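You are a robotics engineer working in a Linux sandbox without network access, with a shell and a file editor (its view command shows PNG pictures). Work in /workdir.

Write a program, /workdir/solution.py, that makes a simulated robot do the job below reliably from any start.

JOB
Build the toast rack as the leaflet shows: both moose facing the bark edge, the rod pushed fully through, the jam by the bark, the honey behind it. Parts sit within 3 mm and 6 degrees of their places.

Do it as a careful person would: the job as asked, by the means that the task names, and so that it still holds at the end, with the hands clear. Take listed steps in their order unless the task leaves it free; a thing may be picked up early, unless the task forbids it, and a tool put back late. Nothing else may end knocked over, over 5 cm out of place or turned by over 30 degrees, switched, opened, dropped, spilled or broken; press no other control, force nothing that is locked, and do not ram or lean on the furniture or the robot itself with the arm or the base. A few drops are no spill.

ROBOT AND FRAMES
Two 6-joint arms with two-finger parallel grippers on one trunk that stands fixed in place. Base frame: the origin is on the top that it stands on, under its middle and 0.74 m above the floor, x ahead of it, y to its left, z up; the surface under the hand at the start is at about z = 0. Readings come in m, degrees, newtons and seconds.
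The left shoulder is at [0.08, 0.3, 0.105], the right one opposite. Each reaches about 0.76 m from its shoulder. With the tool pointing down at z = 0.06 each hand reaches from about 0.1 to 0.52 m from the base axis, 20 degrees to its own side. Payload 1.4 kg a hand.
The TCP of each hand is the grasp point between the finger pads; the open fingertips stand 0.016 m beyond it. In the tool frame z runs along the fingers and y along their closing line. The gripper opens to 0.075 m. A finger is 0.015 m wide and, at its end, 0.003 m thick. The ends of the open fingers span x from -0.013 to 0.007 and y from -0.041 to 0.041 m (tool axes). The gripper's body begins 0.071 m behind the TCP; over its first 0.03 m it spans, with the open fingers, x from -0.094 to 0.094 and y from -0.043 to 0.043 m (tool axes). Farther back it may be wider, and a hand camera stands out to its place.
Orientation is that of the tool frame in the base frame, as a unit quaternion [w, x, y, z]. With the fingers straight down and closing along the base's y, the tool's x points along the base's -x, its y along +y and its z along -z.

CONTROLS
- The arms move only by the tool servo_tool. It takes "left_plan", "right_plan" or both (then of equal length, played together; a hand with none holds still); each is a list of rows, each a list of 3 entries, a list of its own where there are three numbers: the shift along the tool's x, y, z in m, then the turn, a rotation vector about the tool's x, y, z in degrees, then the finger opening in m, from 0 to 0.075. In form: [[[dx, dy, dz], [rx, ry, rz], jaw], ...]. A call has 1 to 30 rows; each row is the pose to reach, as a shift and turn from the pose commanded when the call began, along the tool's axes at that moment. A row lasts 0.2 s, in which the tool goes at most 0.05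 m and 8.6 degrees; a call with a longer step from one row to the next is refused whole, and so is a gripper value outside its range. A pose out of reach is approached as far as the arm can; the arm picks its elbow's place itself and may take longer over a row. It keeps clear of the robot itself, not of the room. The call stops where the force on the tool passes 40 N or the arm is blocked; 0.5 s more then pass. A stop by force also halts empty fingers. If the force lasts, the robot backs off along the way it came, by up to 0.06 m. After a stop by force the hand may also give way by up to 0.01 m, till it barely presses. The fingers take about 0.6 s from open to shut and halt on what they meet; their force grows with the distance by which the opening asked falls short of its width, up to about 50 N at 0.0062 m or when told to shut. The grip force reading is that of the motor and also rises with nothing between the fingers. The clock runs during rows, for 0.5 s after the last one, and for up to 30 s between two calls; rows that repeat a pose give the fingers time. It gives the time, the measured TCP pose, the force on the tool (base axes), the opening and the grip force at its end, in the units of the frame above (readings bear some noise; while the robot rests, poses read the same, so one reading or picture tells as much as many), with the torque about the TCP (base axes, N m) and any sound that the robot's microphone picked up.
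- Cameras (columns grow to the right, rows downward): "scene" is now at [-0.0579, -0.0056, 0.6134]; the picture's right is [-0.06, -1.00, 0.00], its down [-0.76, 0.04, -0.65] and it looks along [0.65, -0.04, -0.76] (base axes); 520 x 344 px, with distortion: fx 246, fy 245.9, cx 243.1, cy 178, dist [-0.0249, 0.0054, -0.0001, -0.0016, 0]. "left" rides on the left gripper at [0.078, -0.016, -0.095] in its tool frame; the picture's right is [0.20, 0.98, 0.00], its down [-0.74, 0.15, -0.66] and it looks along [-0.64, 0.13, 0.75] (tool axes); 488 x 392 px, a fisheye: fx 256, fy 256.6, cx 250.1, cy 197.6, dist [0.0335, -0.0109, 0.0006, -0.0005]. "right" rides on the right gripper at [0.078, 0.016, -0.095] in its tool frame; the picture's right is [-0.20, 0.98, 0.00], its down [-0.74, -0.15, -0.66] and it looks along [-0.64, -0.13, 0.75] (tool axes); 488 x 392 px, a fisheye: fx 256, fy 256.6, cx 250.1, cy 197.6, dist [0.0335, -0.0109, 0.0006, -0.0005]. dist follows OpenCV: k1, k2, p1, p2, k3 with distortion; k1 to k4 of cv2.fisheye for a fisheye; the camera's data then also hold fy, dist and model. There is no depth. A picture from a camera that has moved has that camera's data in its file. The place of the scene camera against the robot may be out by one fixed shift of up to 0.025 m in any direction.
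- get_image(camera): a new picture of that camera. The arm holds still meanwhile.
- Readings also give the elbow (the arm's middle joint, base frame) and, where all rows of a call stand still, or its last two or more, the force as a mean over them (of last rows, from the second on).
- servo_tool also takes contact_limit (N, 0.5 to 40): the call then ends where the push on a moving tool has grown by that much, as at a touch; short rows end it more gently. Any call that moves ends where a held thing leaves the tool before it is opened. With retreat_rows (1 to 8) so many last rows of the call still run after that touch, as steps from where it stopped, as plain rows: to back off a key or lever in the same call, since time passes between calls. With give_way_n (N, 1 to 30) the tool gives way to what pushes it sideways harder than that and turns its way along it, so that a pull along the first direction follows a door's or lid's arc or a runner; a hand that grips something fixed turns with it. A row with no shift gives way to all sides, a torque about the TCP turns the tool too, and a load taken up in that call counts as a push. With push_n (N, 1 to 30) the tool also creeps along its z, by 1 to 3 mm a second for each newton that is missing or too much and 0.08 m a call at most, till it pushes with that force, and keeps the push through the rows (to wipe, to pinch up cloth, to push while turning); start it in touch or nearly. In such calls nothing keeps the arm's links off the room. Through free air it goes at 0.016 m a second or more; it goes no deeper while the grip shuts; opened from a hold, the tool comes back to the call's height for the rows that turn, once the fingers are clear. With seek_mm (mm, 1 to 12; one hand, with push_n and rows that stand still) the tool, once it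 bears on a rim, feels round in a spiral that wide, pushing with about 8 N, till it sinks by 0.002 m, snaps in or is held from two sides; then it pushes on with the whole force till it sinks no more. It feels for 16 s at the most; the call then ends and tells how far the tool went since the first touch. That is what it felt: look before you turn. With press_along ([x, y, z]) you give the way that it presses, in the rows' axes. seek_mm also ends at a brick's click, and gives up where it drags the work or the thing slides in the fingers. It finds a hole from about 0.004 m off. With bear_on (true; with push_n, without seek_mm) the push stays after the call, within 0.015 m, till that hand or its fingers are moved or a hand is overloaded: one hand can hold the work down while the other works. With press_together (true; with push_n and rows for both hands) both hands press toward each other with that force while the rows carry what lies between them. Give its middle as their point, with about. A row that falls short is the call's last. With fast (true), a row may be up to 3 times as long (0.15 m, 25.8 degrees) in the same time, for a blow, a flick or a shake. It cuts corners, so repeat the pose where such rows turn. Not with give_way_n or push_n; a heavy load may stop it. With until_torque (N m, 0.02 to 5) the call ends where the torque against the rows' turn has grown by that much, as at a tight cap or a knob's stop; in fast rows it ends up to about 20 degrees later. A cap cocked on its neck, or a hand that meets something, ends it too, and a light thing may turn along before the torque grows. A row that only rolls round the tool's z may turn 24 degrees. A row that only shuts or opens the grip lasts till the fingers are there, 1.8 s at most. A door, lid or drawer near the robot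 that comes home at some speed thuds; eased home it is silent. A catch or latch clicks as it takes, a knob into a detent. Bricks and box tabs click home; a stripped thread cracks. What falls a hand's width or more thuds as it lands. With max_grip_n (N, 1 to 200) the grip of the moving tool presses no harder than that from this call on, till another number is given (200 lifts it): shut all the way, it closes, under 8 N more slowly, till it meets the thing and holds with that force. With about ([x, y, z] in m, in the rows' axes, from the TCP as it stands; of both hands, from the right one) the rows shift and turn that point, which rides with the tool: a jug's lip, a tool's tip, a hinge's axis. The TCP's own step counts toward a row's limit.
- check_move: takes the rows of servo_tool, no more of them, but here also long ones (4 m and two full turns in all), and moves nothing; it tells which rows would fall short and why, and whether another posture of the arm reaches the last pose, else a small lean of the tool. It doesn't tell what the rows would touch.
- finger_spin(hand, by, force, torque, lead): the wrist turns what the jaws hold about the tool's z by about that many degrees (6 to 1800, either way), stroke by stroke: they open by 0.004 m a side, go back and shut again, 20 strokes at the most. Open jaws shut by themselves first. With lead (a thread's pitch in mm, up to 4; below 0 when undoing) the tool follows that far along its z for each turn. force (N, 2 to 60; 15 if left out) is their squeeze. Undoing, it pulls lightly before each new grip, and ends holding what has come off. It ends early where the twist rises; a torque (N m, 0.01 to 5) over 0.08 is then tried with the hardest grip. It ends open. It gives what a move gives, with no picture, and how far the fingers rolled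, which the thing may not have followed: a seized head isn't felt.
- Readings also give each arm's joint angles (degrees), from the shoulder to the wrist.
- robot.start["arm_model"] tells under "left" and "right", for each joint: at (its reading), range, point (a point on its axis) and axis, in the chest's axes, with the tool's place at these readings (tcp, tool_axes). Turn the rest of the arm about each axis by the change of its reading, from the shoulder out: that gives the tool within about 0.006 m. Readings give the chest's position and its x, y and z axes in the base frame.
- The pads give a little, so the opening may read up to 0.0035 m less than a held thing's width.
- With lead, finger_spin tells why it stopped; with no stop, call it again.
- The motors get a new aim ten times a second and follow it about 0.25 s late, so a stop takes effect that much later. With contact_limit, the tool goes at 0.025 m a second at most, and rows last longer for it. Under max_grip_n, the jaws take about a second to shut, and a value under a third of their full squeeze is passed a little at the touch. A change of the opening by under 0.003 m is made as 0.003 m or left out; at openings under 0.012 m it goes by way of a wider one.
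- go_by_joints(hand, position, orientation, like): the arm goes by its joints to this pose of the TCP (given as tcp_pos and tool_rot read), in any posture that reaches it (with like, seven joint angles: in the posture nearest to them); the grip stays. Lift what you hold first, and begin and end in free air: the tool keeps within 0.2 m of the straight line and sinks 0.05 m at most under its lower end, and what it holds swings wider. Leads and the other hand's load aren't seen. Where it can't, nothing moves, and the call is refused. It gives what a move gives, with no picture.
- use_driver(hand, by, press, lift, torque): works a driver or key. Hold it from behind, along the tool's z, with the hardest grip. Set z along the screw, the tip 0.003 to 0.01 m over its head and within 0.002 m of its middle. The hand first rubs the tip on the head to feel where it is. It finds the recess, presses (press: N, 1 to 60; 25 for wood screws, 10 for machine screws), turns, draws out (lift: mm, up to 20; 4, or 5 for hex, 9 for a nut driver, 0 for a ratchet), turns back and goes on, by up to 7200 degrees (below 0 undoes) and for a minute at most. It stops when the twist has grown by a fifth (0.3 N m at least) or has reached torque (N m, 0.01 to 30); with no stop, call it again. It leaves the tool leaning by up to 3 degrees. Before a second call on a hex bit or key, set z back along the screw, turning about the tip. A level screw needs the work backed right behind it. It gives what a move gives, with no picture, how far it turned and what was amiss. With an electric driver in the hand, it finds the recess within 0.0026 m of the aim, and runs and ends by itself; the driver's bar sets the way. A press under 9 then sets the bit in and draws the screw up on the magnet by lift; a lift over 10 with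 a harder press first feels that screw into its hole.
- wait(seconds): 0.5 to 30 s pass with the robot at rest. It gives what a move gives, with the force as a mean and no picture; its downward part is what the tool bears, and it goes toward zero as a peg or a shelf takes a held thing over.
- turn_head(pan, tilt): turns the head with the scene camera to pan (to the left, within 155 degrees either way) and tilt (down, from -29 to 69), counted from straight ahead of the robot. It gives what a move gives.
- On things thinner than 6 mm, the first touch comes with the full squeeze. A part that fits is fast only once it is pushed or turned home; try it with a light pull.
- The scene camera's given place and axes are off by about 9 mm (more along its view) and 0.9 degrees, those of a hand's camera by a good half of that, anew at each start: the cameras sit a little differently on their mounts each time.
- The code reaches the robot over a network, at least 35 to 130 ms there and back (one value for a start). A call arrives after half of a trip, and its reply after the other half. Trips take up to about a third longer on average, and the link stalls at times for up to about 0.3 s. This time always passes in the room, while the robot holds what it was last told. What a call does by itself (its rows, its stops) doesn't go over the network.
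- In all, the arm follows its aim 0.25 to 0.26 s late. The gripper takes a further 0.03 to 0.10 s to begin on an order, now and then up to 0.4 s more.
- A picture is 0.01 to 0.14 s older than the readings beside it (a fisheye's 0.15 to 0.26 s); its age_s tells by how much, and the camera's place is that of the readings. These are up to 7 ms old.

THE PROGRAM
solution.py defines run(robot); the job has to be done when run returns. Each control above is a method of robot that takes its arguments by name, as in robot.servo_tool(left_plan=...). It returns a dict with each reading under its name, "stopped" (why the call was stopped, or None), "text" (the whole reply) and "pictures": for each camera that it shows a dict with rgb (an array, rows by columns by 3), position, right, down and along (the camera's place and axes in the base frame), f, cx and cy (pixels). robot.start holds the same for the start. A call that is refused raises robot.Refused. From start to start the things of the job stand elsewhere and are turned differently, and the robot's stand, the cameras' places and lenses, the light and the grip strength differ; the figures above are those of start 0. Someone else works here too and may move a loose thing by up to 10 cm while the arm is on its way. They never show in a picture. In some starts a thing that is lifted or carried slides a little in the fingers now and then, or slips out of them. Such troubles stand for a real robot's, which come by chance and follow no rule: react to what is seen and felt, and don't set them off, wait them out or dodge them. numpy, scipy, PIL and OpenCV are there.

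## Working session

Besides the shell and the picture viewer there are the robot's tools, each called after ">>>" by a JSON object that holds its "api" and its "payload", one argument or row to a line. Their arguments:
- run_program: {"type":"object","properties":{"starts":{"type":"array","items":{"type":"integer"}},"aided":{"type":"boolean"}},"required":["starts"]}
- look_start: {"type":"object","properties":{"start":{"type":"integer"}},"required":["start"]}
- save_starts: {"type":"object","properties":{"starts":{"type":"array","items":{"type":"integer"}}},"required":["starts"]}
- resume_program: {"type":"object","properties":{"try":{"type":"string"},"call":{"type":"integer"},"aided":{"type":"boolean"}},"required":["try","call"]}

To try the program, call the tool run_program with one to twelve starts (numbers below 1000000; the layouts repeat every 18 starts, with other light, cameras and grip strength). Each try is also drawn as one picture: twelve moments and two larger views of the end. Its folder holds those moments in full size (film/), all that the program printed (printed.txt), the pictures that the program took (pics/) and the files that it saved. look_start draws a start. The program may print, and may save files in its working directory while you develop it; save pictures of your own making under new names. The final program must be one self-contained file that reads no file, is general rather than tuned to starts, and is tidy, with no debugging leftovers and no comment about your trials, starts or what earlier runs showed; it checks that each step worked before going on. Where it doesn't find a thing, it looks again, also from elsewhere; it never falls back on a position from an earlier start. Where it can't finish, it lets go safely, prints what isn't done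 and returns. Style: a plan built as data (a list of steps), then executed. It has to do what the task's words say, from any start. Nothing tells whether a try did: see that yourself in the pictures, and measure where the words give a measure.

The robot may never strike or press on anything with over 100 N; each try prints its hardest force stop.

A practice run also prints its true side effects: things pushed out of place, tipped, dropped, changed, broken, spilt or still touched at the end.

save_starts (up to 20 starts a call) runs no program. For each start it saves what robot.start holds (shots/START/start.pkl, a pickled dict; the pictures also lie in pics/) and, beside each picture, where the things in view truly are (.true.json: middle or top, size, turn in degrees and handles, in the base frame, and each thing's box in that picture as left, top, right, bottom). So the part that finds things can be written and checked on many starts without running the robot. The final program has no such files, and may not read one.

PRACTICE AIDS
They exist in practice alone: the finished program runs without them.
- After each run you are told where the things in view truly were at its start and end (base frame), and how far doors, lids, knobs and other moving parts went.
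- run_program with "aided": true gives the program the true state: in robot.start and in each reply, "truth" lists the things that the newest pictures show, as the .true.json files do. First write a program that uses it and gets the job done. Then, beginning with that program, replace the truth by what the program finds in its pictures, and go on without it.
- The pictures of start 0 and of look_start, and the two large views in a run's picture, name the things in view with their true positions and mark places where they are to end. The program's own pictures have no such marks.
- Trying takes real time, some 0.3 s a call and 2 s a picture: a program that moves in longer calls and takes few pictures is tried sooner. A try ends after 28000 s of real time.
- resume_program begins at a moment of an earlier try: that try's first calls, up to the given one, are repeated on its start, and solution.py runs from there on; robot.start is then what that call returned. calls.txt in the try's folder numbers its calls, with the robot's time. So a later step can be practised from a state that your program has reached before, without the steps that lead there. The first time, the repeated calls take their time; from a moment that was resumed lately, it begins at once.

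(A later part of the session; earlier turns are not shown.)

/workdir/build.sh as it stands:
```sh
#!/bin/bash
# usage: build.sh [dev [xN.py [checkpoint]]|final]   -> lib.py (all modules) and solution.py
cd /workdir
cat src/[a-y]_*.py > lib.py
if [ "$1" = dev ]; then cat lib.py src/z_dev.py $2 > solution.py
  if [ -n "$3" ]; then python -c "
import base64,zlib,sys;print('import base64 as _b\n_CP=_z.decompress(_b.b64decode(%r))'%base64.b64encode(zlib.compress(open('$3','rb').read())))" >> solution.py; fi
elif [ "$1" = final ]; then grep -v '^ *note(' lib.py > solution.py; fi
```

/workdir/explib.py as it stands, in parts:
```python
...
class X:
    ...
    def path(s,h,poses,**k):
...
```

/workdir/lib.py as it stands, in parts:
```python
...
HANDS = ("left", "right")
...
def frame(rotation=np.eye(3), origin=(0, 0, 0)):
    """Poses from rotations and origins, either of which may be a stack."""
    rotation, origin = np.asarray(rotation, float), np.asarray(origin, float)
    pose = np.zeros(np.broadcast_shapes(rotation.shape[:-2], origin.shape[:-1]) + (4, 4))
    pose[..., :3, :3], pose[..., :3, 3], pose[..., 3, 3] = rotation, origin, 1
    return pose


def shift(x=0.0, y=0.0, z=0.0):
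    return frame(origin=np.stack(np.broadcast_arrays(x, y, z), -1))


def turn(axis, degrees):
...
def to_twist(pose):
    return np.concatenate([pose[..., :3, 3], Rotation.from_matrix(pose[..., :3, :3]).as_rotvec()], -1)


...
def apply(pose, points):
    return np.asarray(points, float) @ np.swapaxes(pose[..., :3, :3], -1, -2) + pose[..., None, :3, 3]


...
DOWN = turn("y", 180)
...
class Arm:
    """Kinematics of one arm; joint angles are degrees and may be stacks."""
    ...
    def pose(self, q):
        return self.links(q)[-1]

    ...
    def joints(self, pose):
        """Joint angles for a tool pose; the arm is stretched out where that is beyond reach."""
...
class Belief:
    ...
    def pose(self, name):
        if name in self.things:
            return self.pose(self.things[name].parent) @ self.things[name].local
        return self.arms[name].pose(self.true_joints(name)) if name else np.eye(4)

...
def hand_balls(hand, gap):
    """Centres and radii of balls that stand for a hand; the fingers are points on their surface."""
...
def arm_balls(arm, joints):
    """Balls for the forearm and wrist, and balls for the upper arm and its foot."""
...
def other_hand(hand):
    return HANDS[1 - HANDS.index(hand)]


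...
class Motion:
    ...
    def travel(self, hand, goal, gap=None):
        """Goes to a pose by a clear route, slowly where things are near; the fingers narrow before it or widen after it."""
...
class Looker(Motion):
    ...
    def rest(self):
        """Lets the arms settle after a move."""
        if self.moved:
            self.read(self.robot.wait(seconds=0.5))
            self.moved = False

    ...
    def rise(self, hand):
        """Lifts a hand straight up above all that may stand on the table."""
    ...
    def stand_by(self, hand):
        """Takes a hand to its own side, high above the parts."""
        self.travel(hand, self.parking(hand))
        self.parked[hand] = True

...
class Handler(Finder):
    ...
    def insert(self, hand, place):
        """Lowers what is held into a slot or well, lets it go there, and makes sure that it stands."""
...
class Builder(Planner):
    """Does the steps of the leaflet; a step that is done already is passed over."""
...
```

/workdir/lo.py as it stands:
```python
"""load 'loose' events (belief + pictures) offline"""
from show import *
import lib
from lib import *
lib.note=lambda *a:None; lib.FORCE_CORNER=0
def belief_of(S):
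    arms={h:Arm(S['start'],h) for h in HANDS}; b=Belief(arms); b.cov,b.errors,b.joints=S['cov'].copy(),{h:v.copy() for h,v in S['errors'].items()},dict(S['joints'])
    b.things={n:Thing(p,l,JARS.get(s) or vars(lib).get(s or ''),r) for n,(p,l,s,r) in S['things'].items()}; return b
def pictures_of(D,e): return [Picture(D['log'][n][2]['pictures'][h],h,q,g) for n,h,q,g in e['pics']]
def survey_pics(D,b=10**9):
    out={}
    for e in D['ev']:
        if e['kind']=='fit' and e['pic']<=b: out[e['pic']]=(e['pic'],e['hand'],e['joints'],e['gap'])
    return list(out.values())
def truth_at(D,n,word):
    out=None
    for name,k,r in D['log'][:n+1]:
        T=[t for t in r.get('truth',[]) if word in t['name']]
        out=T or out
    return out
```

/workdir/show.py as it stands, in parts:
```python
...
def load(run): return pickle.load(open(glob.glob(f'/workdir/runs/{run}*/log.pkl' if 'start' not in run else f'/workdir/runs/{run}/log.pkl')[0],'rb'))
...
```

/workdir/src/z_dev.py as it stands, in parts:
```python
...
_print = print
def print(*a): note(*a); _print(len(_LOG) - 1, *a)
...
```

>>> {"api": "run_program", "payload": {
  "starts": [68,69,70,71,72,73,74,75,76,77,78,79]
}}

```text
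start 68: the program ran to its end; ended at 669 s after 438 calls; force stops 0; side effects: none; picture: runs/033_start68/film.png
truly, at the start (base frame, m): slotted maple block middle [0.338, 0.009, 0.017], turned -88.0 degrees; moose end panel middle [0.34, 0.348, 0.065], turned -90.0 degrees; small fir divider middle [0.342, -0.211, 0.058], turned -90.0 degrees; medium fir divider middle [0.427, -0.21, 0.068], turned -90.0 degrees; tall fir divider middle [0.425, 0.232, 0.078], turned -90.0 degrees; medium fir divider middle [0.427, -0.326, 0.068], turned -90.0 degrees; small fir divider middle [0.342, -0.327, 0.058], turned -90.0 degrees; moose end panel middle [0.34, 0.232, 0.065], turned -90.0 degrees; brass tie rod middle [0.243, -0.269, 0.027], turned -90.0 degrees; mini jam jar middle [0.265, 0.391, 0.035], turned -41.0 degrees; mini honey jar middle [0.209, 0.074, 0.025], turned 106.0 degrees; moose parts board middle [0.335, 0.29, 0.013], turned -90.0 degrees; fir parts board middle [0.337, -0.269, 0.014], turned -90.0 degrees; leaflet middle [0.611, -0.012, 0.133], turned -90.0 degrees; cracker pack middle [0.28, -0.637, 0.011], turned -88.0 degrees; marshmallow pack middle [0.18, -0.653, 0.012], turned -94.0 degrees
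truly, at the end (base frame, m): slotted maple block middle [0.338, 0.009, 0.017], turned -88.0 degrees; moose end panel middle [0.338, 0.052, 0.073], turned 2.0 degrees; small fir divider middle [0.343, -0.078, 0.066], turned -178.0 degrees; medium fir divider middle [0.342, -0.052, 0.076], turned -178.0 degrees; tall fir divider middle [0.341, -0.026, 0.086], turned -177.0 degrees; medium fir divider middle [0.34, 0.0, 0.076], turned 2.0 degrees; small fir divider middle [0.339, 0.026, 0.066], turned 2.0 degrees; moose end panel middle [0.344, -0.104, 0.073], turned 2.0 degrees; brass tie rod middle [0.341, -0.032, 0.044], turned -88.0 degrees; mini jam jar middle [0.306, 0.105, 0.045], turned -71.0 degrees; mini honey jar middle [0.364, 0.107, 0.045], turned 95.0 degrees; fir parts board middle [0.337, -0.269, 0.014], turned -90.0 degrees; moose parts board middle [0.335, 0.29, 0.013], turned -90.0 degrees; cracker pack middle [0.28, -0.637, 0.011], turned -88.0 degrees; marshmallow pack middle [0.18, -0.653, 0.012], turned -94.0 degrees; milk chocolate middle [0.095, -0.655, 0.008], turned -87.0 degrees
438 The toast rack is built.
cpu 53 calls 439 time 669

start 69: the program ran to its end; ended at 686 s after 457 calls; force stops 0; side effects: none; picture: runs/033_start69/film.png
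truly, at the start (base frame, m): slotted maple block middle [0.306, 0.121, 0.017], turned -87.0 degrees; moose end panel middle [0.34, 0.448, 0.065], turned -90.0 degrees; small fir divider middle [0.324, -0.11, 0.058], turned -100.0 degrees; medium fir divider middle [0.408, -0.124, 0.068], turned -100.0 degrees; tall fir divider middle [0.425, 0.332, 0.078], turned -90.0 degrees; medium fir divider middle [0.388, -0.239, 0.068], turned -100.0 degrees; small fir divider middle [0.305, -0.224, 0.058], turned -100.0 degrees; moose end panel middle [0.34, 0.332, 0.065], turned -90.0 degrees; brass tie rod middle [0.216, -0.151, 0.027], turned -100.0 degrees; mini jam jar middle [0.36, 0.538, 0.025], turned -35.0 degrees; mini honey jar middle [0.458, 0.158, 0.025], turned 33.0 degrees; moose parts board middle [0.335, 0.39, 0.013], turned -90.0 degrees; fir parts board middle [0.309, -0.166, 0.014], turned -100.0 degrees; cracker pack middle [0.28, -0.537, 0.011], turned -88.0 degrees; leaflet middle [0.614, 0.075, 0.133], turned -92.0 degrees; marshmallow pack middle [0.18, -0.553, 0.012], turned -94.0 degrees
truly, at the end (base frame, m): slotted maple block middle [0.306, 0.121, 0.017], turned -87.0 degrees; moose end panel middle [0.312, 0.008, 0.073], turned 3.0 degrees; small fir divider middle [0.306, 0.137, 0.066], turned 3.0 degrees; medium fir divider middle [0.31, 0.059, 0.076], turned -177.0 degrees; tall fir divider middle [0.309, 0.085, 0.086], turned -177.0 degrees; medium fir divider middle [0.308, 0.111, 0.076], turned -177.0 degrees; small fir divider middle [0.312, 0.033, 0.066], turned -177.0 degrees; moose end panel middle [0.306, 0.163, 0.073], turned 2.0 degrees; brass tie rod middle [0.309, 0.079, 0.044], turned -88.0 degrees; mini jam jar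 middle [0.274, 0.217, 0.045], turned -112.0 degrees; mini honey jar middle [0.332, 0.219, 0.045], turned -53.0 degrees; moose parts board middle [0.335, 0.39, 0.013], turned -90.0 degrees; cracker pack middle [0.28, -0.537, 0.011], turned -88.0 degrees; marshmallow pack middle [0.18, -0.553, 0.012], turned -94.0 degrees; fir parts board middle [0.31, -0.166, 0.014], turned -100.0 degrees; milk chocolate middle [0.095, -0.555, 0.008], turned -87.0 degrees
truly, parts that move: brown pizza box left lid wing turns from 90 (shut) to 0 (open) degrees: 0 at the start, 0 to 0 on the way, 0 at the end; brown pizza box left back ear turns from 90 (shut) to 0 (open) degrees: 0 at the start, 0 to 0 on the way, 0 at the end
457 The toast rack is built.
cpu 48 calls 458 time 686

start 70: the program ran to its end; ended at 833 s after 525 calls; force stops 0; side effects: none; picture: runs/033_start70/film.png
truly, at the start (base frame, m): slotted maple block middle [0.338, 0.009, 0.017], turned -84.0 degrees; moose end panel middle [0.349, 0.337, 0.065], turned -90.0 degrees; small fir divider middle [0.329, -0.215, 0.058], turned -88.0 degrees; medium fir divider middle [0.414, -0.211, 0.068], turned -88.0 degrees; tall fir divider middle [0.435, 0.221, 0.078], turned -90.0 degrees; medium fir divider middle [0.419, -0.327, 0.068], turned -88.0 degrees; small fir divider middle [0.334, -0.331, 0.058], turned -88.0 degrees; moose end panel middle [0.35, 0.221, 0.065], turned -90.0 degrees; brass tie rod middle [0.233, -0.277, 0.027], turned -88.0 degrees; mini jam jar middle [0.298, 0.361, 0.035], turned 76.0 degrees; mini honey jar middle [0.172, 0.194, 0.022], turned -96.0 degrees; moose parts board middle [0.345, 0.279, 0.013], turned -90.0 degrees; fir parts board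 middle [0.327, -0.273, 0.014], turned -88.0 degrees; leaflet middle [0.605, 0.007, 0.133], turned -90.0 degrees; cracker pack middle [0.28, -0.637, 0.011], turned -88.0 degrees; marshmallow pack middle [0.18, -0.653, 0.012], turned -94.0 degrees
truly, at the end (base frame, m): slotted maple block middle [0.338, 0.009, 0.017], turned -85.0 degrees; moose end panel middle [0.335, 0.051, 0.073], turned 6.0 degrees; small fir divider middle [0.348, -0.078, 0.066], turned -175.0 degrees; medium fir divider middle [0.346, -0.052, 0.076], turned -175.0 degrees; tall fir divider middle [0.343, -0.026, 0.086], turned 5.0 degrees; medium fir divider middle [0.341, 0.0, 0.076], turned 5.0 degrees; small fir divider middle [0.337, 0.025, 0.066], turned 5.0 degrees; moose end panel middle [0.351, -0.104, 0.073], turned 5.0 degrees; brass tie rod middle [0.343, -0.032, 0.044], turned -85.0 degrees; mini jam jar middle [0.301, 0.103, 0.045], turned 153.0 degrees; mini honey jar middle [0.359, 0.109, 0.045], turned 98.0 degrees; moose parts board middle [0.345, 0.279, 0.013], turned -90.0 degrees; fir parts board middle [0.327, -0.273, 0.014], turned -88.0 degrees; cracker pack middle [0.28, -0.637, 0.011], turned -88.0 degrees; marshmallow pack middle [0.18, -0.653, 0.012], turned -94.0 degrees; milk chocolate middle [0.095, -0.655, 0.008], turned -87.0 degrees
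391 Setback at 'set the jam into the well by the bark': the jam was not where it had been
424 Setback at 'set the honey into the well behind it': the right arm fell short
525 The toast rack is built.
cpu 70 calls 526 time 833

start 71: the program ran to its end; ended at 661 s after 408 calls; force stops 0; side effects: none; picture: runs/033_start71/film.png
truly, at the start (base frame, m): slotted maple block middle [0.303, 0.013, 0.017], turned -92.0 degrees; moose end panel middle [0.338, 0.357, 0.065], turned -90.0 degrees; small fir divider middle [0.336, -0.209, 0.058], turned -96.0 degrees; medium fir divider middle [0.421, -0.219, 0.068], turned -96.0 degrees; tall fir divider middle [0.422, 0.241, 0.078], turned -90.0 degrees; medium fir divider middle [0.408, -0.334, 0.068], turned -96.0 degrees; small fir divider middle [0.323, -0.325, 0.058], turned -96.0 degrees; moose end panel middle [0.337, 0.241, 0.065], turned -90.0 degrees; brass tie rod middle [0.231, -0.256, 0.027], turned -96.0 degrees; mini jam jar middle [0.479, 0.292, 0.025], turned 141.0 degrees; mini honey jar middle [0.455, 0.014, 0.025], turned 64.0 degrees; moose parts board middle [0.333, 0.299, 0.013], turned -90.0 degrees; fir parts board middle [0.325, -0.267, 0.014], turned -96.0 degrees; leaflet middle [0.6, -0.003, 0.133], turned -90.0 degrees; cracker pack middle [0.28, -0.637, 0.011], turned -88.0 degrees
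truly, at the end (base frame, m): slotted maple block middle [0.303, 0.013, 0.017], turned -92.0 degrees; moose end panel middle [0.306, 0.056, 0.073], turned -2.0 degrees; small fir divider middle [0.302, -0.074, 0.066], turned 178.0 degrees; medium fir divider middle [0.303, -0.048, 0.076], turned 178.0 degrees; tall fir divider middle [0.304, -0.022, 0.086], turned 178.0 degrees; medium fir divider middle [0.305, 0.004, 0.076], turned -2.0 degrees; small fir divider middle [0.305, 0.029, 0.066], turned 178.0 degrees; moose end panel middle [0.301, -0.1, 0.073], turned -2.0 degrees; brass tie rod middle [0.303, -0.028, 0.044], turned -92.0 degrees; mini jam jar middle [0.278, 0.112, 0.045], turned 117.0 degrees; mini honey jar middle [0.337, 0.109, 0.045], turned 90.0 degrees; fir parts board middle [0.325, -0.267, 0.014], turned -96.0 degrees; moose parts board middle [0.333, 0.299, 0.013], turned -90.0 degrees; cracker pack middle [0.28, -0.637, 0.011], turned -88.0 degrees; marshmallow pack middle [0.18, -0.653, 0.012], turned -94.0 degrees
408 The toast rack is built.
cpu 48 calls 409 time 661

start 72: the program ran to its end; ended at 655 s after 432 calls; force stops 0; side effects: none; picture: runs/033_start72/film.png
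truly, at the start (base frame, m): slotted maple block middle [0.34, -0.002, 0.017], turned -85.0 degrees; moose end panel middle [0.346, 0.351, 0.065], turned -87.0 degrees; small fir divider middle [0.34, -0.219, 0.058], turned -86.0 degrees; medium fir divider middle [0.425, -0.214, 0.068], turned -86.0 degrees; tall fir divider middle [0.437, 0.24, 0.078], turned -87.0 degrees; medium fir divider middle [0.432, -0.33, 0.068], turned -86.0 degrees; small fir divider middle [0.347, -0.335, 0.058], turned -86.0 degrees; moose end panel middle [0.352, 0.236, 0.065], turned -87.0 degrees; brass tie rod middle [0.244, -0.284, 0.027], turned -86.0 degrees; mini jam jar middle [0.177, 0.186, 0.025], turned -101.0 degrees; mini honey jar middle [0.299, 0.381, 0.035], turned -130.0 degrees; moose parts board middle [0.344, 0.293, 0.013], turned -87.0 degrees; fir parts board middle [0.339, -0.278, 0.014], turned -86.0 degrees; leaflet middle [0.597, 0.001, 0.133], turned -91.0 degrees; cracker pack middle [0.28, -0.637, 0.011], turned -88.0 degrees; marshmallow pack middle [0.18, -0.653, 0.012], turned -94.0 degrees
truly, at the end (base frame, m): slotted maple block middle [0.34, -0.002, 0.017], turned -85.0 degrees; moose end panel middle [0.337, 0.04, 0.073], turned 5.0 degrees; small fir divider middle [0.349, -0.089, 0.066], turned -175.0 degrees; medium fir divider middle [0.347, -0.063, 0.076], turned -175.0 degrees; tall fir divider middle [0.344, -0.037, 0.086], turned 5.0 degrees; medium fir divider middle [0.342, -0.011, 0.076], turned 5.0 degrees; small fir divider middle [0.34, 0.014, 0.066], turned 5.0 degrees; moose end panel middle [0.351, -0.115, 0.073], turned 5.0 degrees; brass tie rod middle [0.344, -0.043, 0.044], turned -85.0 degrees; mini jam jar middle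 [0.304, 0.093, 0.045], turned 25.0 degrees; mini honey jar middle [0.361, 0.097, 0.045], turned -145.0 degrees; moose parts board middle [0.344, 0.293, 0.013], turned -87.0 degrees; fir parts board middle [0.339, -0.278, 0.014], turned -86.0 degrees; cracker pack middle [0.28, -0.637, 0.011], turned -88.0 degrees; marshmallow pack middle [0.18, -0.653, 0.012], turned -94.0 degrees; milk chocolate middle [0.095, -0.655, 0.008], turned -87.0 degrees
432 The toast rack is built.
cpu 49 calls 433 time 654

start 73: the program ran to its end; ended at 675 s after 434 calls; force stops 0; side effects: none; picture: runs/033_start73/film.png
truly, at the start (base frame, m): slotted maple block middle [0.275, 0.168, 0.017], turned -97.0 degrees; moose end panel middle [0.29, 0.498, 0.065], turned -90.0 degrees; small fir divider middle [0.271, -0.069, 0.058], turned -96.0 degrees; medium fir divider middle [0.356, -0.078, 0.068], turned -96.0 degrees; tall fir divider middle [0.375, 0.382, 0.078], turned -90.0 degrees; medium fir divider middle [0.344, -0.193, 0.068], turned -96.0 degrees; small fir divider middle [0.259, -0.184, 0.058], turned -96.0 degrees; moose end panel middle [0.29, 0.382, 0.065], turned -90.0 degrees; brass tie rod middle [0.166, -0.116, 0.027], turned -96.0 degrees; mini jam jar middle [0.222, 0.419, 0.035], turned 60.0 degrees; mini honey jar middle [0.434, 0.419, 0.029], turned -171.0 degrees; moose parts board middle [0.285, 0.44, 0.013], turned -90.0 degrees; fir parts board middle [0.26, -0.126, 0.014], turned -96.0 degrees; cracker pack middle [0.23, -0.487, 0.011], turned -88.0 degrees; brown pizza box left lid wing middle [0.333, -0.612, 0.002], turned to 0.0 degrees (shut 90.0, open 0.0); marshmallow pack middle [0.13, -0.503, 0.012],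 turned -94.0 degrees
truly, at the end (base frame, m): slotted maple block middle [0.275, 0.168, 0.017], turned -97.0 degrees; moose end panel middle [0.263, 0.056, 0.073], turned -7.0 degrees; small fir divider middle [0.279, 0.184, 0.066], turned -7.0 degrees; medium fir divider middle [0.269, 0.107, 0.076], turned -7.0 degrees; tall fir divider middle [0.272, 0.133, 0.086], turned 173.0 degrees; medium fir divider middle [0.276, 0.159, 0.076], turned -7.0 degrees; small fir divider middle [0.266, 0.081, 0.066], turned 173.0 degrees; moose end panel middle [0.282, 0.21, 0.073], turned -7.0 degrees; brass tie rod middle [0.271, 0.127, 0.044], turned -98.0 degrees; mini jam jar middle [0.259, 0.268, 0.045], turned 74.0 degrees; mini honey jar middle [0.317, 0.261, 0.045], turned 114.0 degrees; moose parts board middle [0.285, 0.44, 0.013], turned -90.0 degrees; cracker pack middle [0.23, -0.487, 0.011], turned -88.0 degrees; marshmallow pack middle [0.13, -0.503, 0.012], turned -94.0 degrees; brown pizza box left back ear middle [0.226, -0.602, 0.002], turned to 0.0 degrees (shut 90.0, open 0.0); fir parts board middle [0.26, -0.126, 0.014], turned -96.0 degrees
truly, parts that move: brown pizza box left lid wing turns from 90 (shut) to 0 (open) degrees: 0 at the start, 0 to 0 on the way, 0 at the end; brown pizza box left back ear turns from 90 (shut) to 0 (open) degrees: 0 at the start, 0 to 0 on the way, 0 at the end
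396 Setback at 'set the honey into the well behind it': the honey was not where it had been
434 The toast rack is built.
cpu 51 calls 435 time 675

start 74: the program ran to its end; ended at 680 s after 472 calls; force stops 0; side effects: none; picture: runs/033_start74/film.png
truly, at the start (base frame, m): slotted maple block middle [0.318, 0.212, 0.017], turned -90.0 degrees; moose end panel middle [0.35, 0.544, 0.065], turned -91.0 degrees; small fir divider middle [0.321, -0.018, 0.058], turned -95.0 degrees; medium fir divider middle [0.405, -0.026, 0.068], turned -95.0 degrees; tall fir divider middle [0.432, 0.426, 0.078], turned -91.0 degrees; medium fir divider middle [0.394, -0.142, 0.068], turned -95.0 degrees; small fir divider middle [0.31, -0.134, 0.058], turned -95.0 degrees; moose end panel middle [0.347, 0.428, 0.065], turned -91.0 degrees; brass tie rod middle [0.216, -0.067, 0.027], turned -95.0 degrees; mini jam jar middle [0.253, 0.457, 0.035], turned -166.0 degrees; mini honey jar middle [0.347, 0.63, 0.025], turned 108.0 degrees; cracker pack middle [0.28, -0.437, 0.011], turned -88.0 degrees; moose parts board middle [0.343, 0.486, 0.013], turned -91.0 degrees; fir parts board middle [0.31, -0.076, 0.014], turned -95.0 degrees; marshmallow pack middle [0.18, -0.453, 0.012], turned -94.0 degrees; brown pizza box left lid wing middle [0.383, -0.562, 0.002], turned to 0.0 degrees (shut 90.0, open 0.0)
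truly, at the end (base frame, m): slotted maple block middle [0.318, 0.212, 0.017], turned -90.0 degrees; moose end panel middle [0.319, 0.099, 0.073], turned 0.0 degrees; small fir divider middle [0.319, 0.125, 0.066], turned 0.0 degrees; medium fir divider middle [0.319, 0.151, 0.076], turned 0.0 degrees; tall fir divider middle [0.319, 0.177, 0.086], turned 180.0 degrees; medium fir divider middle [0.319, 0.203, 0.076], turned 0.0 degrees; small fir divider middle [0.319, 0.228, 0.066], turned 0.0 degrees; moose end panel middle [0.319, 0.254, 0.073], turned 0.0 degrees; brass tie rod middle [0.319, 0.171, 0.044], turned -90.0 degrees; mini jam jar middle [0.29, 0.309, 0.045], turned 152.0 degrees; mini honey jar middle [0.348, 0.309, 0.045], turned 166.0 degrees; cracker pack middle [0.28, -0.437, 0.011], turned -88.0 degrees; marshmallow pack middle [0.18, -0.453, 0.012], turned -94.0 degrees; moose parts board middle [0.343, 0.486, 0.013], turned -91.0 degrees; brown pizza box left back ear middle [0.276, -0.552, 0.002], turned to 0.0 degrees (shut 90.0, open 0.0); milk chocolate middle [0.095, -0.455, 0.008], turned -87.0 degrees
truly, parts that move: brown pizza box left lid wing turns from 90 (shut) to 0 (open) degrees: 0 at the start, 0 to 0 on the way, 0 at the end; brown pizza box left back ear turns from 90 (shut) to 0 (open) degrees: 0 at the start, 0 to 0 on the way, 0 at the end; brown pizza box left side turns from 90 (shut) to 0 (open) degrees: 0 at the start, 0 to 0 on the way, 0 at the end
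472 The toast rack is built.
cpu 47 calls 473 time 680

start 75: the program ran to its end; ended at 662 s after 424 calls; force stops 0; side effects: none; picture: runs/033_start75/film.png
truly, at the start (base frame, m): slotted maple block middle [0.319, 0.113, 0.017], turned -84.0 degrees; moose end panel middle [0.34, 0.448, 0.065], turned -90.0 degrees; small fir divider middle [0.357, -0.111, 0.058], turned -94.0 degrees; medium fir divider middle [0.442, -0.116, 0.068], turned -94.0 degrees; tall fir divider middle [0.425, 0.332, 0.078], turned -90.0 degrees; medium fir divider middle [0.435, -0.232, 0.068], turned -94.0 degrees; small fir divider middle [0.35, -0.227, 0.058], turned -94.0 degrees; moose end panel middle [0.34, 0.332, 0.065], turned -90.0 degrees; brass tie rod middle [0.255, -0.163, 0.027], turned -94.0 degrees; mini jam jar middle [0.433, 0.216, 0.025], turned 3.0 degrees; mini honey jar middle [0.175, 0.459, 0.025], turned -84.0 degrees; fir parts board middle [0.349, -0.169, 0.014], turned -94.0 degrees; moose parts board middle [0.335, 0.39, 0.013], turned -90.0 degrees; leaflet middle [0.597, 0.085, 0.133], turned -89.0 degrees; cracker pack middle [0.28, -0.537, 0.011], turned -88.0 degrees; marshmallow pack middle [0.18, -0.553, 0.012], turned -94.0 degrees
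truly, at the end (base frame, m): slotted maple block middle [0.319, 0.113, 0.017], turned -84.0 degrees; moose end panel middle [0.315, 0.155, 0.073], turned 6.0 degrees; small fir divider middle [0.318, 0.13, 0.066], turned 6.0 degrees; medium fir divider middle [0.327, 0.053, 0.076], turned -174.0 degrees; tall fir divider middle [0.324, 0.078, 0.086], turned -174.0 degrees; medium fir divider middle [0.321, 0.104, 0.076], turned -174.0 degrees; small fir divider middle [0.33, 0.027, 0.066], turned -174.0 degrees; moose end panel middle [0.332, 0.001, 0.073], turned 6.0 degrees; brass tie rod middle [0.324, 0.073, 0.044], turned -84.0 degrees; mini jam jar middle [0.28, 0.207, 0.045], turned 130.0 degrees; mini honey jar middle [0.338, 0.214, 0.045], turned -97.0 degrees; moose parts board middle [0.335, 0.39, 0.013], turned -90.0 degrees; cracker pack middle [0.28, -0.537, 0.011], turned -88.0 degrees; marshmallow pack middle [0.18, -0.553, 0.012], turned -94.0 degrees; fir parts board middle [0.349, -0.169, 0.014], turned -94.0 degrees; milk chocolate middle [0.095, -0.555, 0.008], turned -87.0 degrees
truly, parts that move: brown pizza box left lid wing turns from 90 (shut) to 0 (open) degrees: 0 at the start, 0 to 0 on the way, 0 at the end; brown pizza box left back ear turns from 90 (shut) to 0 (open) degrees: 0 at the start, 0 to 0 on the way, 0 at the end; brown pizza box left side turns from 90 (shut) to 0 (open) degrees: 0 at the start, 0 to 0 on the way, 0 at the end
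424 The toast rack is built.
cpu 47 calls 425 time 662

start 76: the program ran to its end; ended at 718 s after 467 calls; force stops 0; side effects: none; picture: runs/033_start76/film.png
truly, at the start (base frame, m): slotted maple block middle [0.319, 0.118, 0.017], turned -91.0 degrees; moose end panel middle [0.339, 0.452, 0.065], turned -95.0 degrees; small fir divider middle [0.353, -0.112, 0.058], turned -83.0 degrees; medium fir divider middle [0.437, -0.102, 0.068], turned -83.0 degrees; tall fir divider middle [0.413, 0.329, 0.078], turned -95.0 degrees; medium fir divider middle [0.452, -0.217, 0.068], turned -83.0 degrees; small fir divider middle [0.367, -0.227, 0.058], turned -83.0 degrees; moose end panel middle [0.329, 0.337, 0.065], turned -95.0 degrees; brass tie rod middle [0.261, -0.182, 0.027], turned -83.0 degrees; mini jam jar middle [0.226, 0.493, 0.035], turned 1.0 degrees; mini honey jar middle [0.193, 0.157, 0.025], turned 156.0 degrees; moose parts board middle [0.329, 0.395, 0.013], turned -95.0 degrees; fir parts board middle [0.355, -0.17, 0.014], turned -83.0 degrees; cracker pack middle [0.28, -0.537, 0.011], turned -88.0 degrees; marshmallow pack middle [0.18, -0.553, 0.012], turned -94.0 degrees; brown pizza box left lid wing middle [0.383, -0.662, 0.002], turned to 0.0 degrees (shut 90.0, open 0.0)
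truly, at the end (base frame, m): slotted maple block middle [0.319, 0.118, 0.017], turned -91.0 degrees; moose end panel middle [0.317, 0.005, 0.073], turned -1.0 degrees; small fir divider middle [0.32, 0.134, 0.066], turned -1.0 degrees; medium fir divider middle [0.32, 0.108, 0.076], turned -1.0 degrees; tall fir divider middle [0.319, 0.082, 0.086], turned 179.0 degrees; medium fir divider middle [0.319, 0.056, 0.076], turned -1.0 degrees; small fir divider middle [0.318, 0.031, 0.066], turned 179.0 degrees; moose end panel middle [0.32, 0.16, 0.073], turned -1.0 degrees; brass tie rod middle [0.319, 0.077, 0.044], turned -91.0 degrees; mini jam jar middle [0.293, 0.215, 0.045], turned -99.0 degrees; mini honey jar middle [0.35, 0.215, 0.045], turned -42.0 degrees; moose parts board middle [0.329, 0.395, 0.013], turned -95.0 degrees; cracker pack middle [0.28, -0.537, 0.011], turned -88.0 degrees; marshmallow pack middle [0.18, -0.553, 0.012], turned -94.0 degrees; fir parts board middle [0.355, -0.17, 0.014], turned -83.0 degrees; milk chocolate middle [0.095, -0.555, 0.008], turned -87.0 degrees
truly, parts that move: brown pizza box left lid wing turns from 90 (shut) to 0 (open) degrees: 0 at the start, 0 to 0 on the way, 0 at the end; brown pizza box left back ear turns from 90 (shut) to 0 (open) degrees: 0 at the start, 0 to 0 on the way, 0 at the end
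467 The toast rack is built.
cpu 49 calls 468 time 718

start 77: the program ran to its end; ended at 633 s after 415 calls; force stops 0; side effects: none; picture: runs/033_start77/film.png
truly, at the start (base frame, m): slotted maple block middle [0.34, 0.211, 0.017], turned -82.0 degrees; moose end panel middle [0.357, 0.552, 0.065], turned -92.0 degrees; small fir divider middle [0.311, -0.021, 0.058], turned -91.0 degrees; medium fir divider middle [0.396, -0.023, 0.068], turned -91.0 degrees; tall fir divider middle [0.438, 0.433, 0.078], turned -92.0 degrees; medium fir divider middle [0.394, -0.139, 0.068], turned -91.0 degrees; small fir divider middle [0.309, -0.137, 0.058], turned -91.0 degrees; moose end panel middle [0.353, 0.437, 0.065], turned -92.0 degrees; brass tie rod middle [0.211, -0.076, 0.027], turned -91.0 degrees; mini jam jar middle [0.496, 0.464, 0.025], turned -69.0 degrees; mini honey jar middle [0.203, 0.473, 0.029], turned -45.0 degrees; cracker pack middle [0.28, -0.437, 0.011], turned -88.0 degrees; moose parts board middle [0.35, 0.495, 0.013], turned -92.0 degrees; fir parts board middle [0.305, -0.079, 0.014], turned -91.0 degrees; marshmallow pack middle [0.18, -0.453, 0.012], turned -94.0 degrees; brown pizza box left lid wing middle [0.383, -0.562, 0.002], turned to 0.0 degrees (shut 90.0, open 0.0)
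truly, at the end (base frame, m): slotted maple block middle [0.34, 0.211, 0.017], turned -82.0 degrees; moose end panel middle [0.358, 0.099, 0.073], turned 8.0 degrees; small fir divider middle [0.354, 0.125, 0.066], turned 8.0 degrees; medium fir divider middle [0.351, 0.151, 0.076], turned 8.0 degrees; tall fir divider middle [0.347, 0.176, 0.086], turned -172.0 degrees; medium fir divider middle [0.343, 0.202, 0.076], turned -172.0 degrees; small fir divider middle [0.339, 0.227, 0.066], turned 8.0 degrees; moose end panel middle [0.336, 0.253, 0.073], turned 8.0 degrees; brass tie rod middle [0.348, 0.17, 0.044], turned -82.0 degrees; mini jam jar middle [0.3, 0.303, 0.045], turned -82.0 degrees; mini honey jar middle [0.356, 0.311, 0.045], turned -30.0 degrees; cracker pack middle [0.28, -0.437, 0.011], turned -88.0 degrees; marshmallow pack middle [0.18, -0.453, 0.012], turned -94.0 degrees; moose parts board middle [0.35, 0.495, 0.013], turned -92.0 degrees; brown pizza box left back ear middle [0.276, -0.552, 0.002], turned to 0.0 degrees (shut 90.0, open 0.0); milk chocolate middle [0.095, -0.455, 0.008], turned -87.0 degrees
truly, parts that move: brown pizza box left lid wing turns from 90 (shut) to 0 (open) degrees: 0 at the start, 0 to 0 on the way, 0 at the end; brown pizza box left back ear turns from 90 (shut) to 0 (open) degrees: 0 at the start, 0 to 0 on the way, 0 at the end; brown pizza box left side turns from 90 (shut) to 0 (open) degrees: 0 at the start, 0 to 0 on the way, 0 at the end
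415 The toast rack is built.
cpu 46 calls 416 time 633

start 78: the program ran to its end; ended at 702 s after 458 calls; force stops 0; side effects: none; picture: runs/033_start78/film.png
truly, at the start (base frame, m): slotted maple block middle [0.315, 0.105, 0.017], turned -90.0 degrees; moose end panel middle [0.339, 0.451, 0.065], turned -89.0 degrees; small fir divider middle [0.328, -0.118, 0.058], turned -87.0 degrees; medium fir divider middle [0.413, -0.113, 0.068], turned -87.0 degrees; tall fir divider middle [0.426, 0.337, 0.078], turned -89.0 degrees; medium fir divider middle [0.42, -0.229, 0.068], turned -87.0 degrees; small fir divider middle [0.335, -0.234, 0.058], turned -87.0 degrees; moose end panel middle [0.341, 0.335, 0.065], turned -89.0 degrees; brass tie rod middle [0.233, -0.182, 0.027], turned -86.0 degrees; mini jam jar middle [0.181, 0.319, 0.025], turned 135.0 degrees; mini honey jar middle [0.463, 0.194, 0.025], turned -103.0 degrees; fir parts board middle [0.327, -0.176, 0.014], turned -87.0 degrees; moose parts board middle [0.335, 0.393, 0.013], turned -89.0 degrees; leaflet middle [0.609, 0.071, 0.133], turned -88.0 degrees; cracker pack middle [0.28, -0.537, 0.011], turned -88.0 degrees; marshmallow pack middle [0.18, -0.553, 0.012], turned -94.0 degrees
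truly, at the end (base frame, m): slotted maple block middle [0.315, 0.105, 0.017], turned -90.0 degrees; moose end panel middle [0.315, 0.148, 0.073], turned 0.0 degrees; small fir divider middle [0.316, 0.121, 0.066], turned 1.0 degrees; medium fir divider middle [0.316, 0.044, 0.076], turned -180.0 degrees; tall fir divider middle [0.316, 0.07, 0.086], turned -180.0 degrees; medium fir divider middle [0.316, 0.096, 0.076], turned -180.0 degrees; small fir divider middle [0.316, 0.018, 0.066], turned -180.0 degrees; moose end panel middle [0.317, -0.008, 0.073], turned 0.0 degrees; brass tie rod middle [0.316, 0.064, 0.044], turned -90.0 degrees; mini jam jar middle [0.286, 0.202, 0.045], turned -145.0 degrees; mini honey jar middle [0.345, 0.202, 0.045], turned 17.0 degrees; moose parts board middle [0.335, 0.393, 0.013], turned -89.0 degrees; cracker pack middle [0.28, -0.537, 0.011], turned -88.0 degrees; marshmallow pack middle [0.18, -0.553, 0.012], turned -94.0 degrees; fir parts board middle [0.327, -0.176, 0.014], turned -87.0 degrees; milk chocolate middle [0.095, -0.555, 0.008], turned -87.0 degrees
truly, parts that move: brown pizza box left lid wing turns from 90 (shut) to 0 (open) degrees: 0 at the start, 0 to 0 on the way, 0 at the end; brown pizza box left back ear turns from 90 (shut) to 0 (open) degrees: 0 at the start, 0 to 0 on the way, 0 at the end
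458 The toast rack is built.
cpu 51 calls 459 time 702

start 79: the program ran to its end; ended at 660 s after 430 calls; force stops 0; side effects: none; picture: runs/033_start79/film.png
truly, at the start (base frame, m): slotted maple block middle [0.299, 0.125, 0.017], turned -91.0 degrees; moose end panel middle [0.321, 0.456, 0.065], turned -95.0 degrees; small fir divider middle [0.346, -0.101, 0.058], turned -87.0 degrees; medium fir divider middle [0.431, -0.097, 0.068], turned -87.0 degrees; tall fir divider middle [0.396, 0.334, 0.078], turned -95.0 degrees; medium fir divider middle [0.437, -0.213, 0.068], turned -87.0 degrees; small fir divider middle [0.352, -0.217, 0.058], turned -87.0 degrees; moose end panel middle [0.312, 0.34, 0.065], turned -95.0 degrees; brass tie rod middle [0.25, -0.164, 0.027], turned -87.0 degrees; mini jam jar middle [0.275, 0.515, 0.035], turned -132.0 degrees; mini honey jar middle [0.256, 0.4, 0.035], turned 131.0 degrees; moose parts board middle [0.311, 0.399, 0.013], turned -95.0 degrees; fir parts board middle [0.344, -0.159, 0.014], turned -87.0 degrees; cracker pack middle [0.28, -0.537, 0.011], turned -88.0 degrees; marshmallow pack middle [0.18, -0.553, 0.012], turned -94.0 degrees; brown pizza box left lid wing middle [0.383, -0.662, 0.002], turned to 0.0 degrees (shut 90.0, open 0.0)
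truly, at the end (base frame, m): slotted maple block middle [0.299, 0.125, 0.017], turned -91.0 degrees; moose end panel middle [0.299, 0.012, 0.073], turned -1.0 degrees; small fir divider middle [0.3, 0.142, 0.066], turned -1.0 degrees; medium fir divider middle [0.299, 0.064, 0.076], turned 179.0 degrees; tall fir divider middle [0.299, 0.09, 0.086], turned 179.0 degrees; medium fir divider middle [0.3, 0.116, 0.076], turned 179.0 degrees; small fir divider middle [0.299, 0.038, 0.066], turned 179.0 degrees; moose end panel middle [0.3, 0.167, 0.073], turned -1.0 degrees; brass tie rod middle [0.299, 0.084, 0.044], turned -90.0 degrees; mini jam jar middle [0.272, 0.222, 0.045], turned 178.0 degrees; mini honey jar middle [0.329, 0.222, 0.045], turned 20.0 degrees; moose parts board middle [0.311, 0.399, 0.013], turned -95.0 degrees; cracker pack middle [0.28, -0.537, 0.011], turned -88.0 degrees; marshmallow pack middle [0.18, -0.553, 0.012], turned -94.0 degrees; fir parts board middle [0.344, -0.159, 0.014], turned -87.0 degrees; milk chocolate middle [0.095, -0.555, 0.008], turned -87.0 degrees
truly, parts that move: brown pizza box left lid wing turns from 90 (shut) to 0 (open) degrees: 0 at the start, 0 to 0 on the way, 0 at the end; brown pizza box left back ear turns from 90 (shut) to 0 (open) degrees: 0 at the start, 0 to 0 on the way, 0 at the end
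430 The toast rack is built.
cpu 48 calls 431 time 660
```

```bash
cd /workdir && python show.py 033_start70 notes 365 525 | cut -c1-170; python - <<'EOF'
import sys; sys.path.insert(0,'/workdir')
from show import *
for run in ('033_start70','029_start106','029_start111'):
  D=load(run)
  for n,(name,k,r) in enumerate(D['log']):
    for key in r:
        if 'out of reach' in key:
            h=key.split()[0]; print(run,n,key,':',r[key],'|',r[h+'_tcp_pos'],r[h+'_joint angles'],r[h+'_elbow'],r[{'left':'right','right':'left'}[h]+'_joint angles'])
EOF
```

```text
376 # loose jam [287.3 369.7  31.3] False
391 # loose jam [310.4 290.3  25. ] True [291.2 292.7  31.8] [-0.  1.  0.] [ 0. -0.  1.] None
391 # Setback at 'set the jam into the well by the bark': the jam was not where it had been
393 # take jam 0.8 left [ 0.  0. 20.] [ 0. -0. -1.] 42.6 block
397 # before ['jam']
400 # at ['jam'] [ 1.3 -0.3  0.7  0.2  0.2 -0. ]
401 # shut 41.1
406 # way in ['block', 'jam']
409 # hover 0 0 [ 1.1  0.9 -0.1  0.1 -0.2  0.6]
412 # hover 0 0 [ 0.3  0.4 -0.9  0.1  0.   0.1]
413 # STOP 6 (left hand): the force on the tool changed by as much as w []
413 # down 2.06 [-0.5, 0.9, 0.3]
414 # STOP 2 (left hand): it sank and bears again, or is held from two  []
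414 # height -1.12
418 # placed jam ['jam'] [ 0.  -0.2 -1.3  1.   1.  -0.1]
418 # take honey 0.09 right [0. 0. 4.] [-0.1 -0.7 -0.7] 42.6 None
423 # before ['honey']
424 # STOP  ['right hand out of reach, approached as far as the arm can']
424 # Setback at 'set the honey into the well behind it': the right arm fell short
429 # take honey 0.01 left [  0.   0. -10.] [-0.  -1.   0.3] 42.6 None
433 # before ['honey']
436 # at ['honey'] [-0.1 -1.7  0.2  0.1  0.2 -0.2]
439 # at ['honey'] [ 0.7  0.  -0.4  0.3 -0.2 -0.1]
440 # shut 41.5
442 # pass (array([265.3,   7.5, 157.5]), array([ 0.,  0., 20.]), array([ 0.5,  0.1, -0.9]), 'block')
448 # before []
451 # at [] [ 0.6 -1.5  0.8 -0.1 -0.2 -0.1]
454 # at [] [ 1.3  0.4  0.4 -0.1 -0.2 -0.1]
455 # shut 43.5
462 # second opinion False 0 [ 1.8  0.3  1.   0.  -0.1  0. ]
474 # second opinion True 3 [ 2.  -0.1 -0.1 -0.8  2.   0. ]
478 # way in ['block']
488 # second opinion True 2 [ 1.4 -0.3 -2.6 -1.2  2.4  0. ]
492 # way in ['block', 'honey']
495 # hover 0 0 [-0.7 -2.2  2.   0.  -0.  -0.1]
498 # hover 0 0 [ 1.1 -1.6 -0.6  0.1  0.1  0.1]
501 # hover 0 0 [ 0.2 -1.4 -1.8  0.1  0.2  0. ]
504 # hover 0 0 [-0.2  0.6 -1.8 -0.2  0.1  0.2]
505 # down 13.42 [-0.8, -1.9, 1.7]
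505 # height 0.58
509 # placed honey ['honey'] [ 0.1 -0.4 -0.1 -0.6  0.4  0. ]
523 # inspect {'first moose': 4, 'second moose': 4, 'tall fir': 4, 'first small fir': 4, 'second small fir': 4, 'first medium fir': 3, 'second medium fir': 4, 'rod': 4, '
525 # The toast rack is built.
033_start70 424 right hand out of reach, approached as far as the arm can : row 8 (row 8: the arm would meet the other arm; short by 0.005 m and 1.0 degrees) | [0.169, 0.1956, 0.0596] [85.7, 50.5, 0.0, 49.7, 73.8, 129.2, 93.9] [0.0771, -0.0769, 0.2729] [-17.3, -18.3, 0.0, 94.4, 75.5, 89.2, 1.7]
029_start106 301 right hand out of reach, approached as far as the arm can : row 13 (row 13: the arm would meet the robot's body; short by 0.005 m and 0.0 degrees) | [0.0974, -0.0268, 0.0242] [84.5, 27.9, 0.0, 97.4, 69.2, 91.8, -7.7] [0.0738, -0.1571, 0.3382] [-17.0, -18.2, 0.0, 95.0, 74.6, 89.6, 1.6]
029_start106 661 right hand out of reach, approached as far as the arm can : row 12 (row 12: the arm would meet the other arm; short by 0.004 m and 1.0 degrees) | [0.1699, 0.1956, 0.0514] [86.0, 46.6, 0.0, 59.3, 65.3, 130.5, 94.3] [0.075, -0.089, 0.2869] [-16.8, -18.0, 0.0, 94.3, 75.0, 89.3, 2.2]
029_start111 713 right hand out of reach, approached as far as the arm can : row 3 (row 3: the arm would meet the robot's body; short by 0.003 m and 1.0 degrees) | [0.1008, 0.1629, 0.0773] [86.4, 44.5, 0.0, 52.7, 74.7, 106.1, 54.4] [0.0728, -0.0951, 0.2929] [-17.4, -16.8, 0.0, 94.2, 78.8, 90.1, 2.5]
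029_start111 719 left hand out of reach, approached as far as the arm can : row 12 (row 12: the arm would meet the robot's body; short by 0.015 m and 4.0 degrees) | [0.1351, 0.1971, 0.0682] [6.5, 1.3, 0.0, 136.9, 74.9, 64.0, 31.9] [0.086, 0.2969, 0.369] [-19.3, -18.1, 0.0, 94.8, 81.2, 91.7, 2.9]
029_start111 720 left hand out of reach, approached as far as the arm can : row 1 (row 1: the arm would meet the robot's body; short by 0.009 m and 3.0 degrees) | [0.135, 0.1971, 0.0682] [6.5, 1.3, 0.0, 136.9, 74.9, 64.0, 31.9] [0.086, 0.2969, 0.369] [-19.3, -18.1, 0.0, 94.8, 81.2, 91.7, 2.9]
029_start111 721 left hand out of reach, approached as far as the arm can : row 1 (row 1: the arm would meet the robot's body; short by 0.009 m and 3.0 degrees) | [0.135, 0.1971, 0.0682] [6.5, 1.3, 0.0, 136.9, 74.9, 64.0, 31.9] [0.086, 0.2969, 0.369] [-19.3, -18.1, 0.0, 94.8, 81.2, 91.7, 2.9]
```

```bash
cd /workdir && cat > t40.py <<'EOF'
from lo import *
from scipy.spatial.transform import Rotation
for run,ns in (('033_start70',[424]),('029_start106',[301,661]),('029_start111',[713,719]),('029_start108',[744])):
  D=load(run); start=D['log'][0][2]; arms={h:Arm(start,h) for h in HANDS}
  for n in ns:
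    r=D['log'][n][2]; key=[k for k in r if 'out of reach' in k][0]; h=key.split()[0]; o=other_hand(h)
    q={a:arms[a].joints(frame(Rotation.from_quat(np.roll(r[a+'_tool_rot'],-1)).as_matrix(),np.array(r[a+'_tcp_pos'])*1000)) for a in HANDS}
    L=hand_balls(h,r[h+'_finger_gap']*1000); T=np.c_[apply(arms[h].pose(q[h]),L[:,:3]),L[:,3]]; F,U=arm_balls(arms[h],q[h]); B=np.r_[T,F]
    oF,oU=arm_balls(arms[o],q[o]); d=norm(B[:,None,:3]-oU[:,:3],axis=-1)-B[:,None,3]-oU[:,3]; i,k=np.unravel_index(d.argmin(),d.shape)
    low=B[B[:,2]-B[:,3]<130]; m=low[(low[:,0]-low[:,3]).argmin()]
    dU=norm(T[:,None,:3]-U[:,:3],axis=-1)-T[:,None,3]-U[:,3]; a,b=np.unravel_index(dU.argmin(),dU.shape)
    print(run,n,r[key][14:60],'| other',d.min().round(),B[i].round(),oU[k].round(),'| rear',m.round(),'| own',dU.min().round(),T[a].round(),U[b].round())
EOF
python t40.py
```

```text
033_start70 424 the arm would meet the other arm; short by 0.0 | other 19.0 [ 25. 229.  92.  25.] [ 73. 304.  70.  48.] | rear [ 25. 229.  92.  25.] | own 195.0 [ 94. 182. 218.  32.] [ 77. -76. 272.  38.]
029_start106 301 : the arm would meet the robot's body; short b | other 144.0 [ 96.  76. 246.  42.] [ 34. 292. 248.  38.] | rear [58. 70. 87. 19.] | own 79.0 [ 82. -91. 161.  25.] [  69. -210.  238.   38.]
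029_start106 661 : the arm would meet the other arm; short by 0 | other 18.0 [ 25. 228.  82.  25.] [ 73. 304.  70.  48.] | rear [ 25. 228.  82.  25.] | own 205.0 [ 91. 174. 207.  32.] [ 75. -89. 287.  38.]
029_start111 713 the arm would meet the robot's body; short by  | other 36.0 [ 97. 231. 137.   0.] [ 79. 306. 105.  48.] | rear [ 49. 204. 126.   0.] | own 194.0 [ 88. 165. 252.  32.] [ 73. -95. 293.  38.]
029_start111 719 : the arm would meet the robot's body; short b | other 419.0 [143. 158.  62.   0.] [  66. -302.   35.   48.] | rear [102. 219.  60.   0.] | own 11.0 [126. 261. 109.   0.] [ 80. 298. 105.  48.]
029_start108 744 joint 3 at its end (1 is at the shoulder); sho | other 381.0 [149. 162.  71.  25.] [  72. -284.  105.   48.] | rear [153. 276. 169.  42.] | own 17.0 [149. 277. 170.  32.] [ 79. 295. 105.  48.]
```

```bash
cd /workdir && ls runs/033_start70/film | tail -4; python -c "
import cv2,glob
f=sorted(glob.glob('runs/033_start70/film/*'))
im=cv2.imread('runs/033_start70/film.png'); print(im.shape); h=im.shape[0]; cv2.imwrite('v/b.png',im[int(h*.55):])"
```

```text
08_423s.png
09_523s.png
10_726s.png
11_833s.png
(1000, 1280, 3)
```

View /workdir/v/b.png

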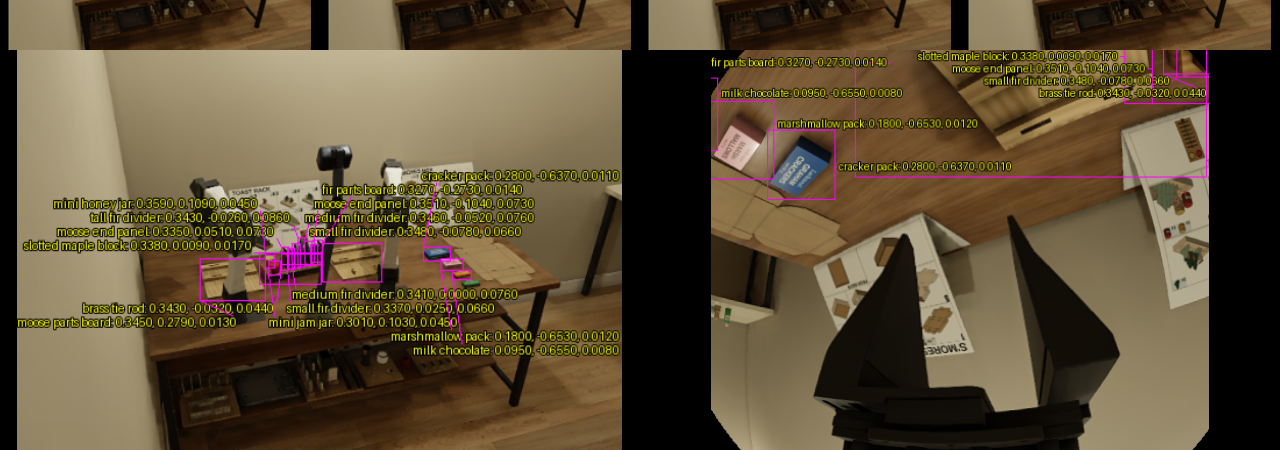

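```bash
cd /workdir && cat > x6.py <<'EOF'
def experiment(robot):
    j=Builder(robot); j.missing=set()
    for h in HANDS: j.rise(h)
    j.stand_by('left'); j.travel('right',shift(260,-60,150)@turn('z',50)@DOWN); j.rest()
    here=j.arms['right'].pose(j.joints['right']); out=[]
    for y in (-190,-110,-30,50,130,200):
      for z in (20,70,130):
        for yaw in (0,90,-90):
            az=lambda x:np.degrees(np.arctan2(y+300,x-80))
            P=np.array([shift(x,y,z)@turn('z',az(150)+yaw)@turn('y',-10*(y>100)*(yaw==0))@DOWN for x in np.r_[260,250-8*np.arange(29)]])
            T=to_twist(inv(here)@P); r=robot.check_move(right_plan=[[list(t[:3]/1000),list(np.degrees(t[3:])),.05] for t in T])
            out.append((y,z,yaw,P,r['text']))
    _pk.dump((out,j.joints,j.gap),open('map.pkl','wb')); _print(out[7][4][:700])
EOF
./build.sh dev x6.py
```

```text
(no output)
```

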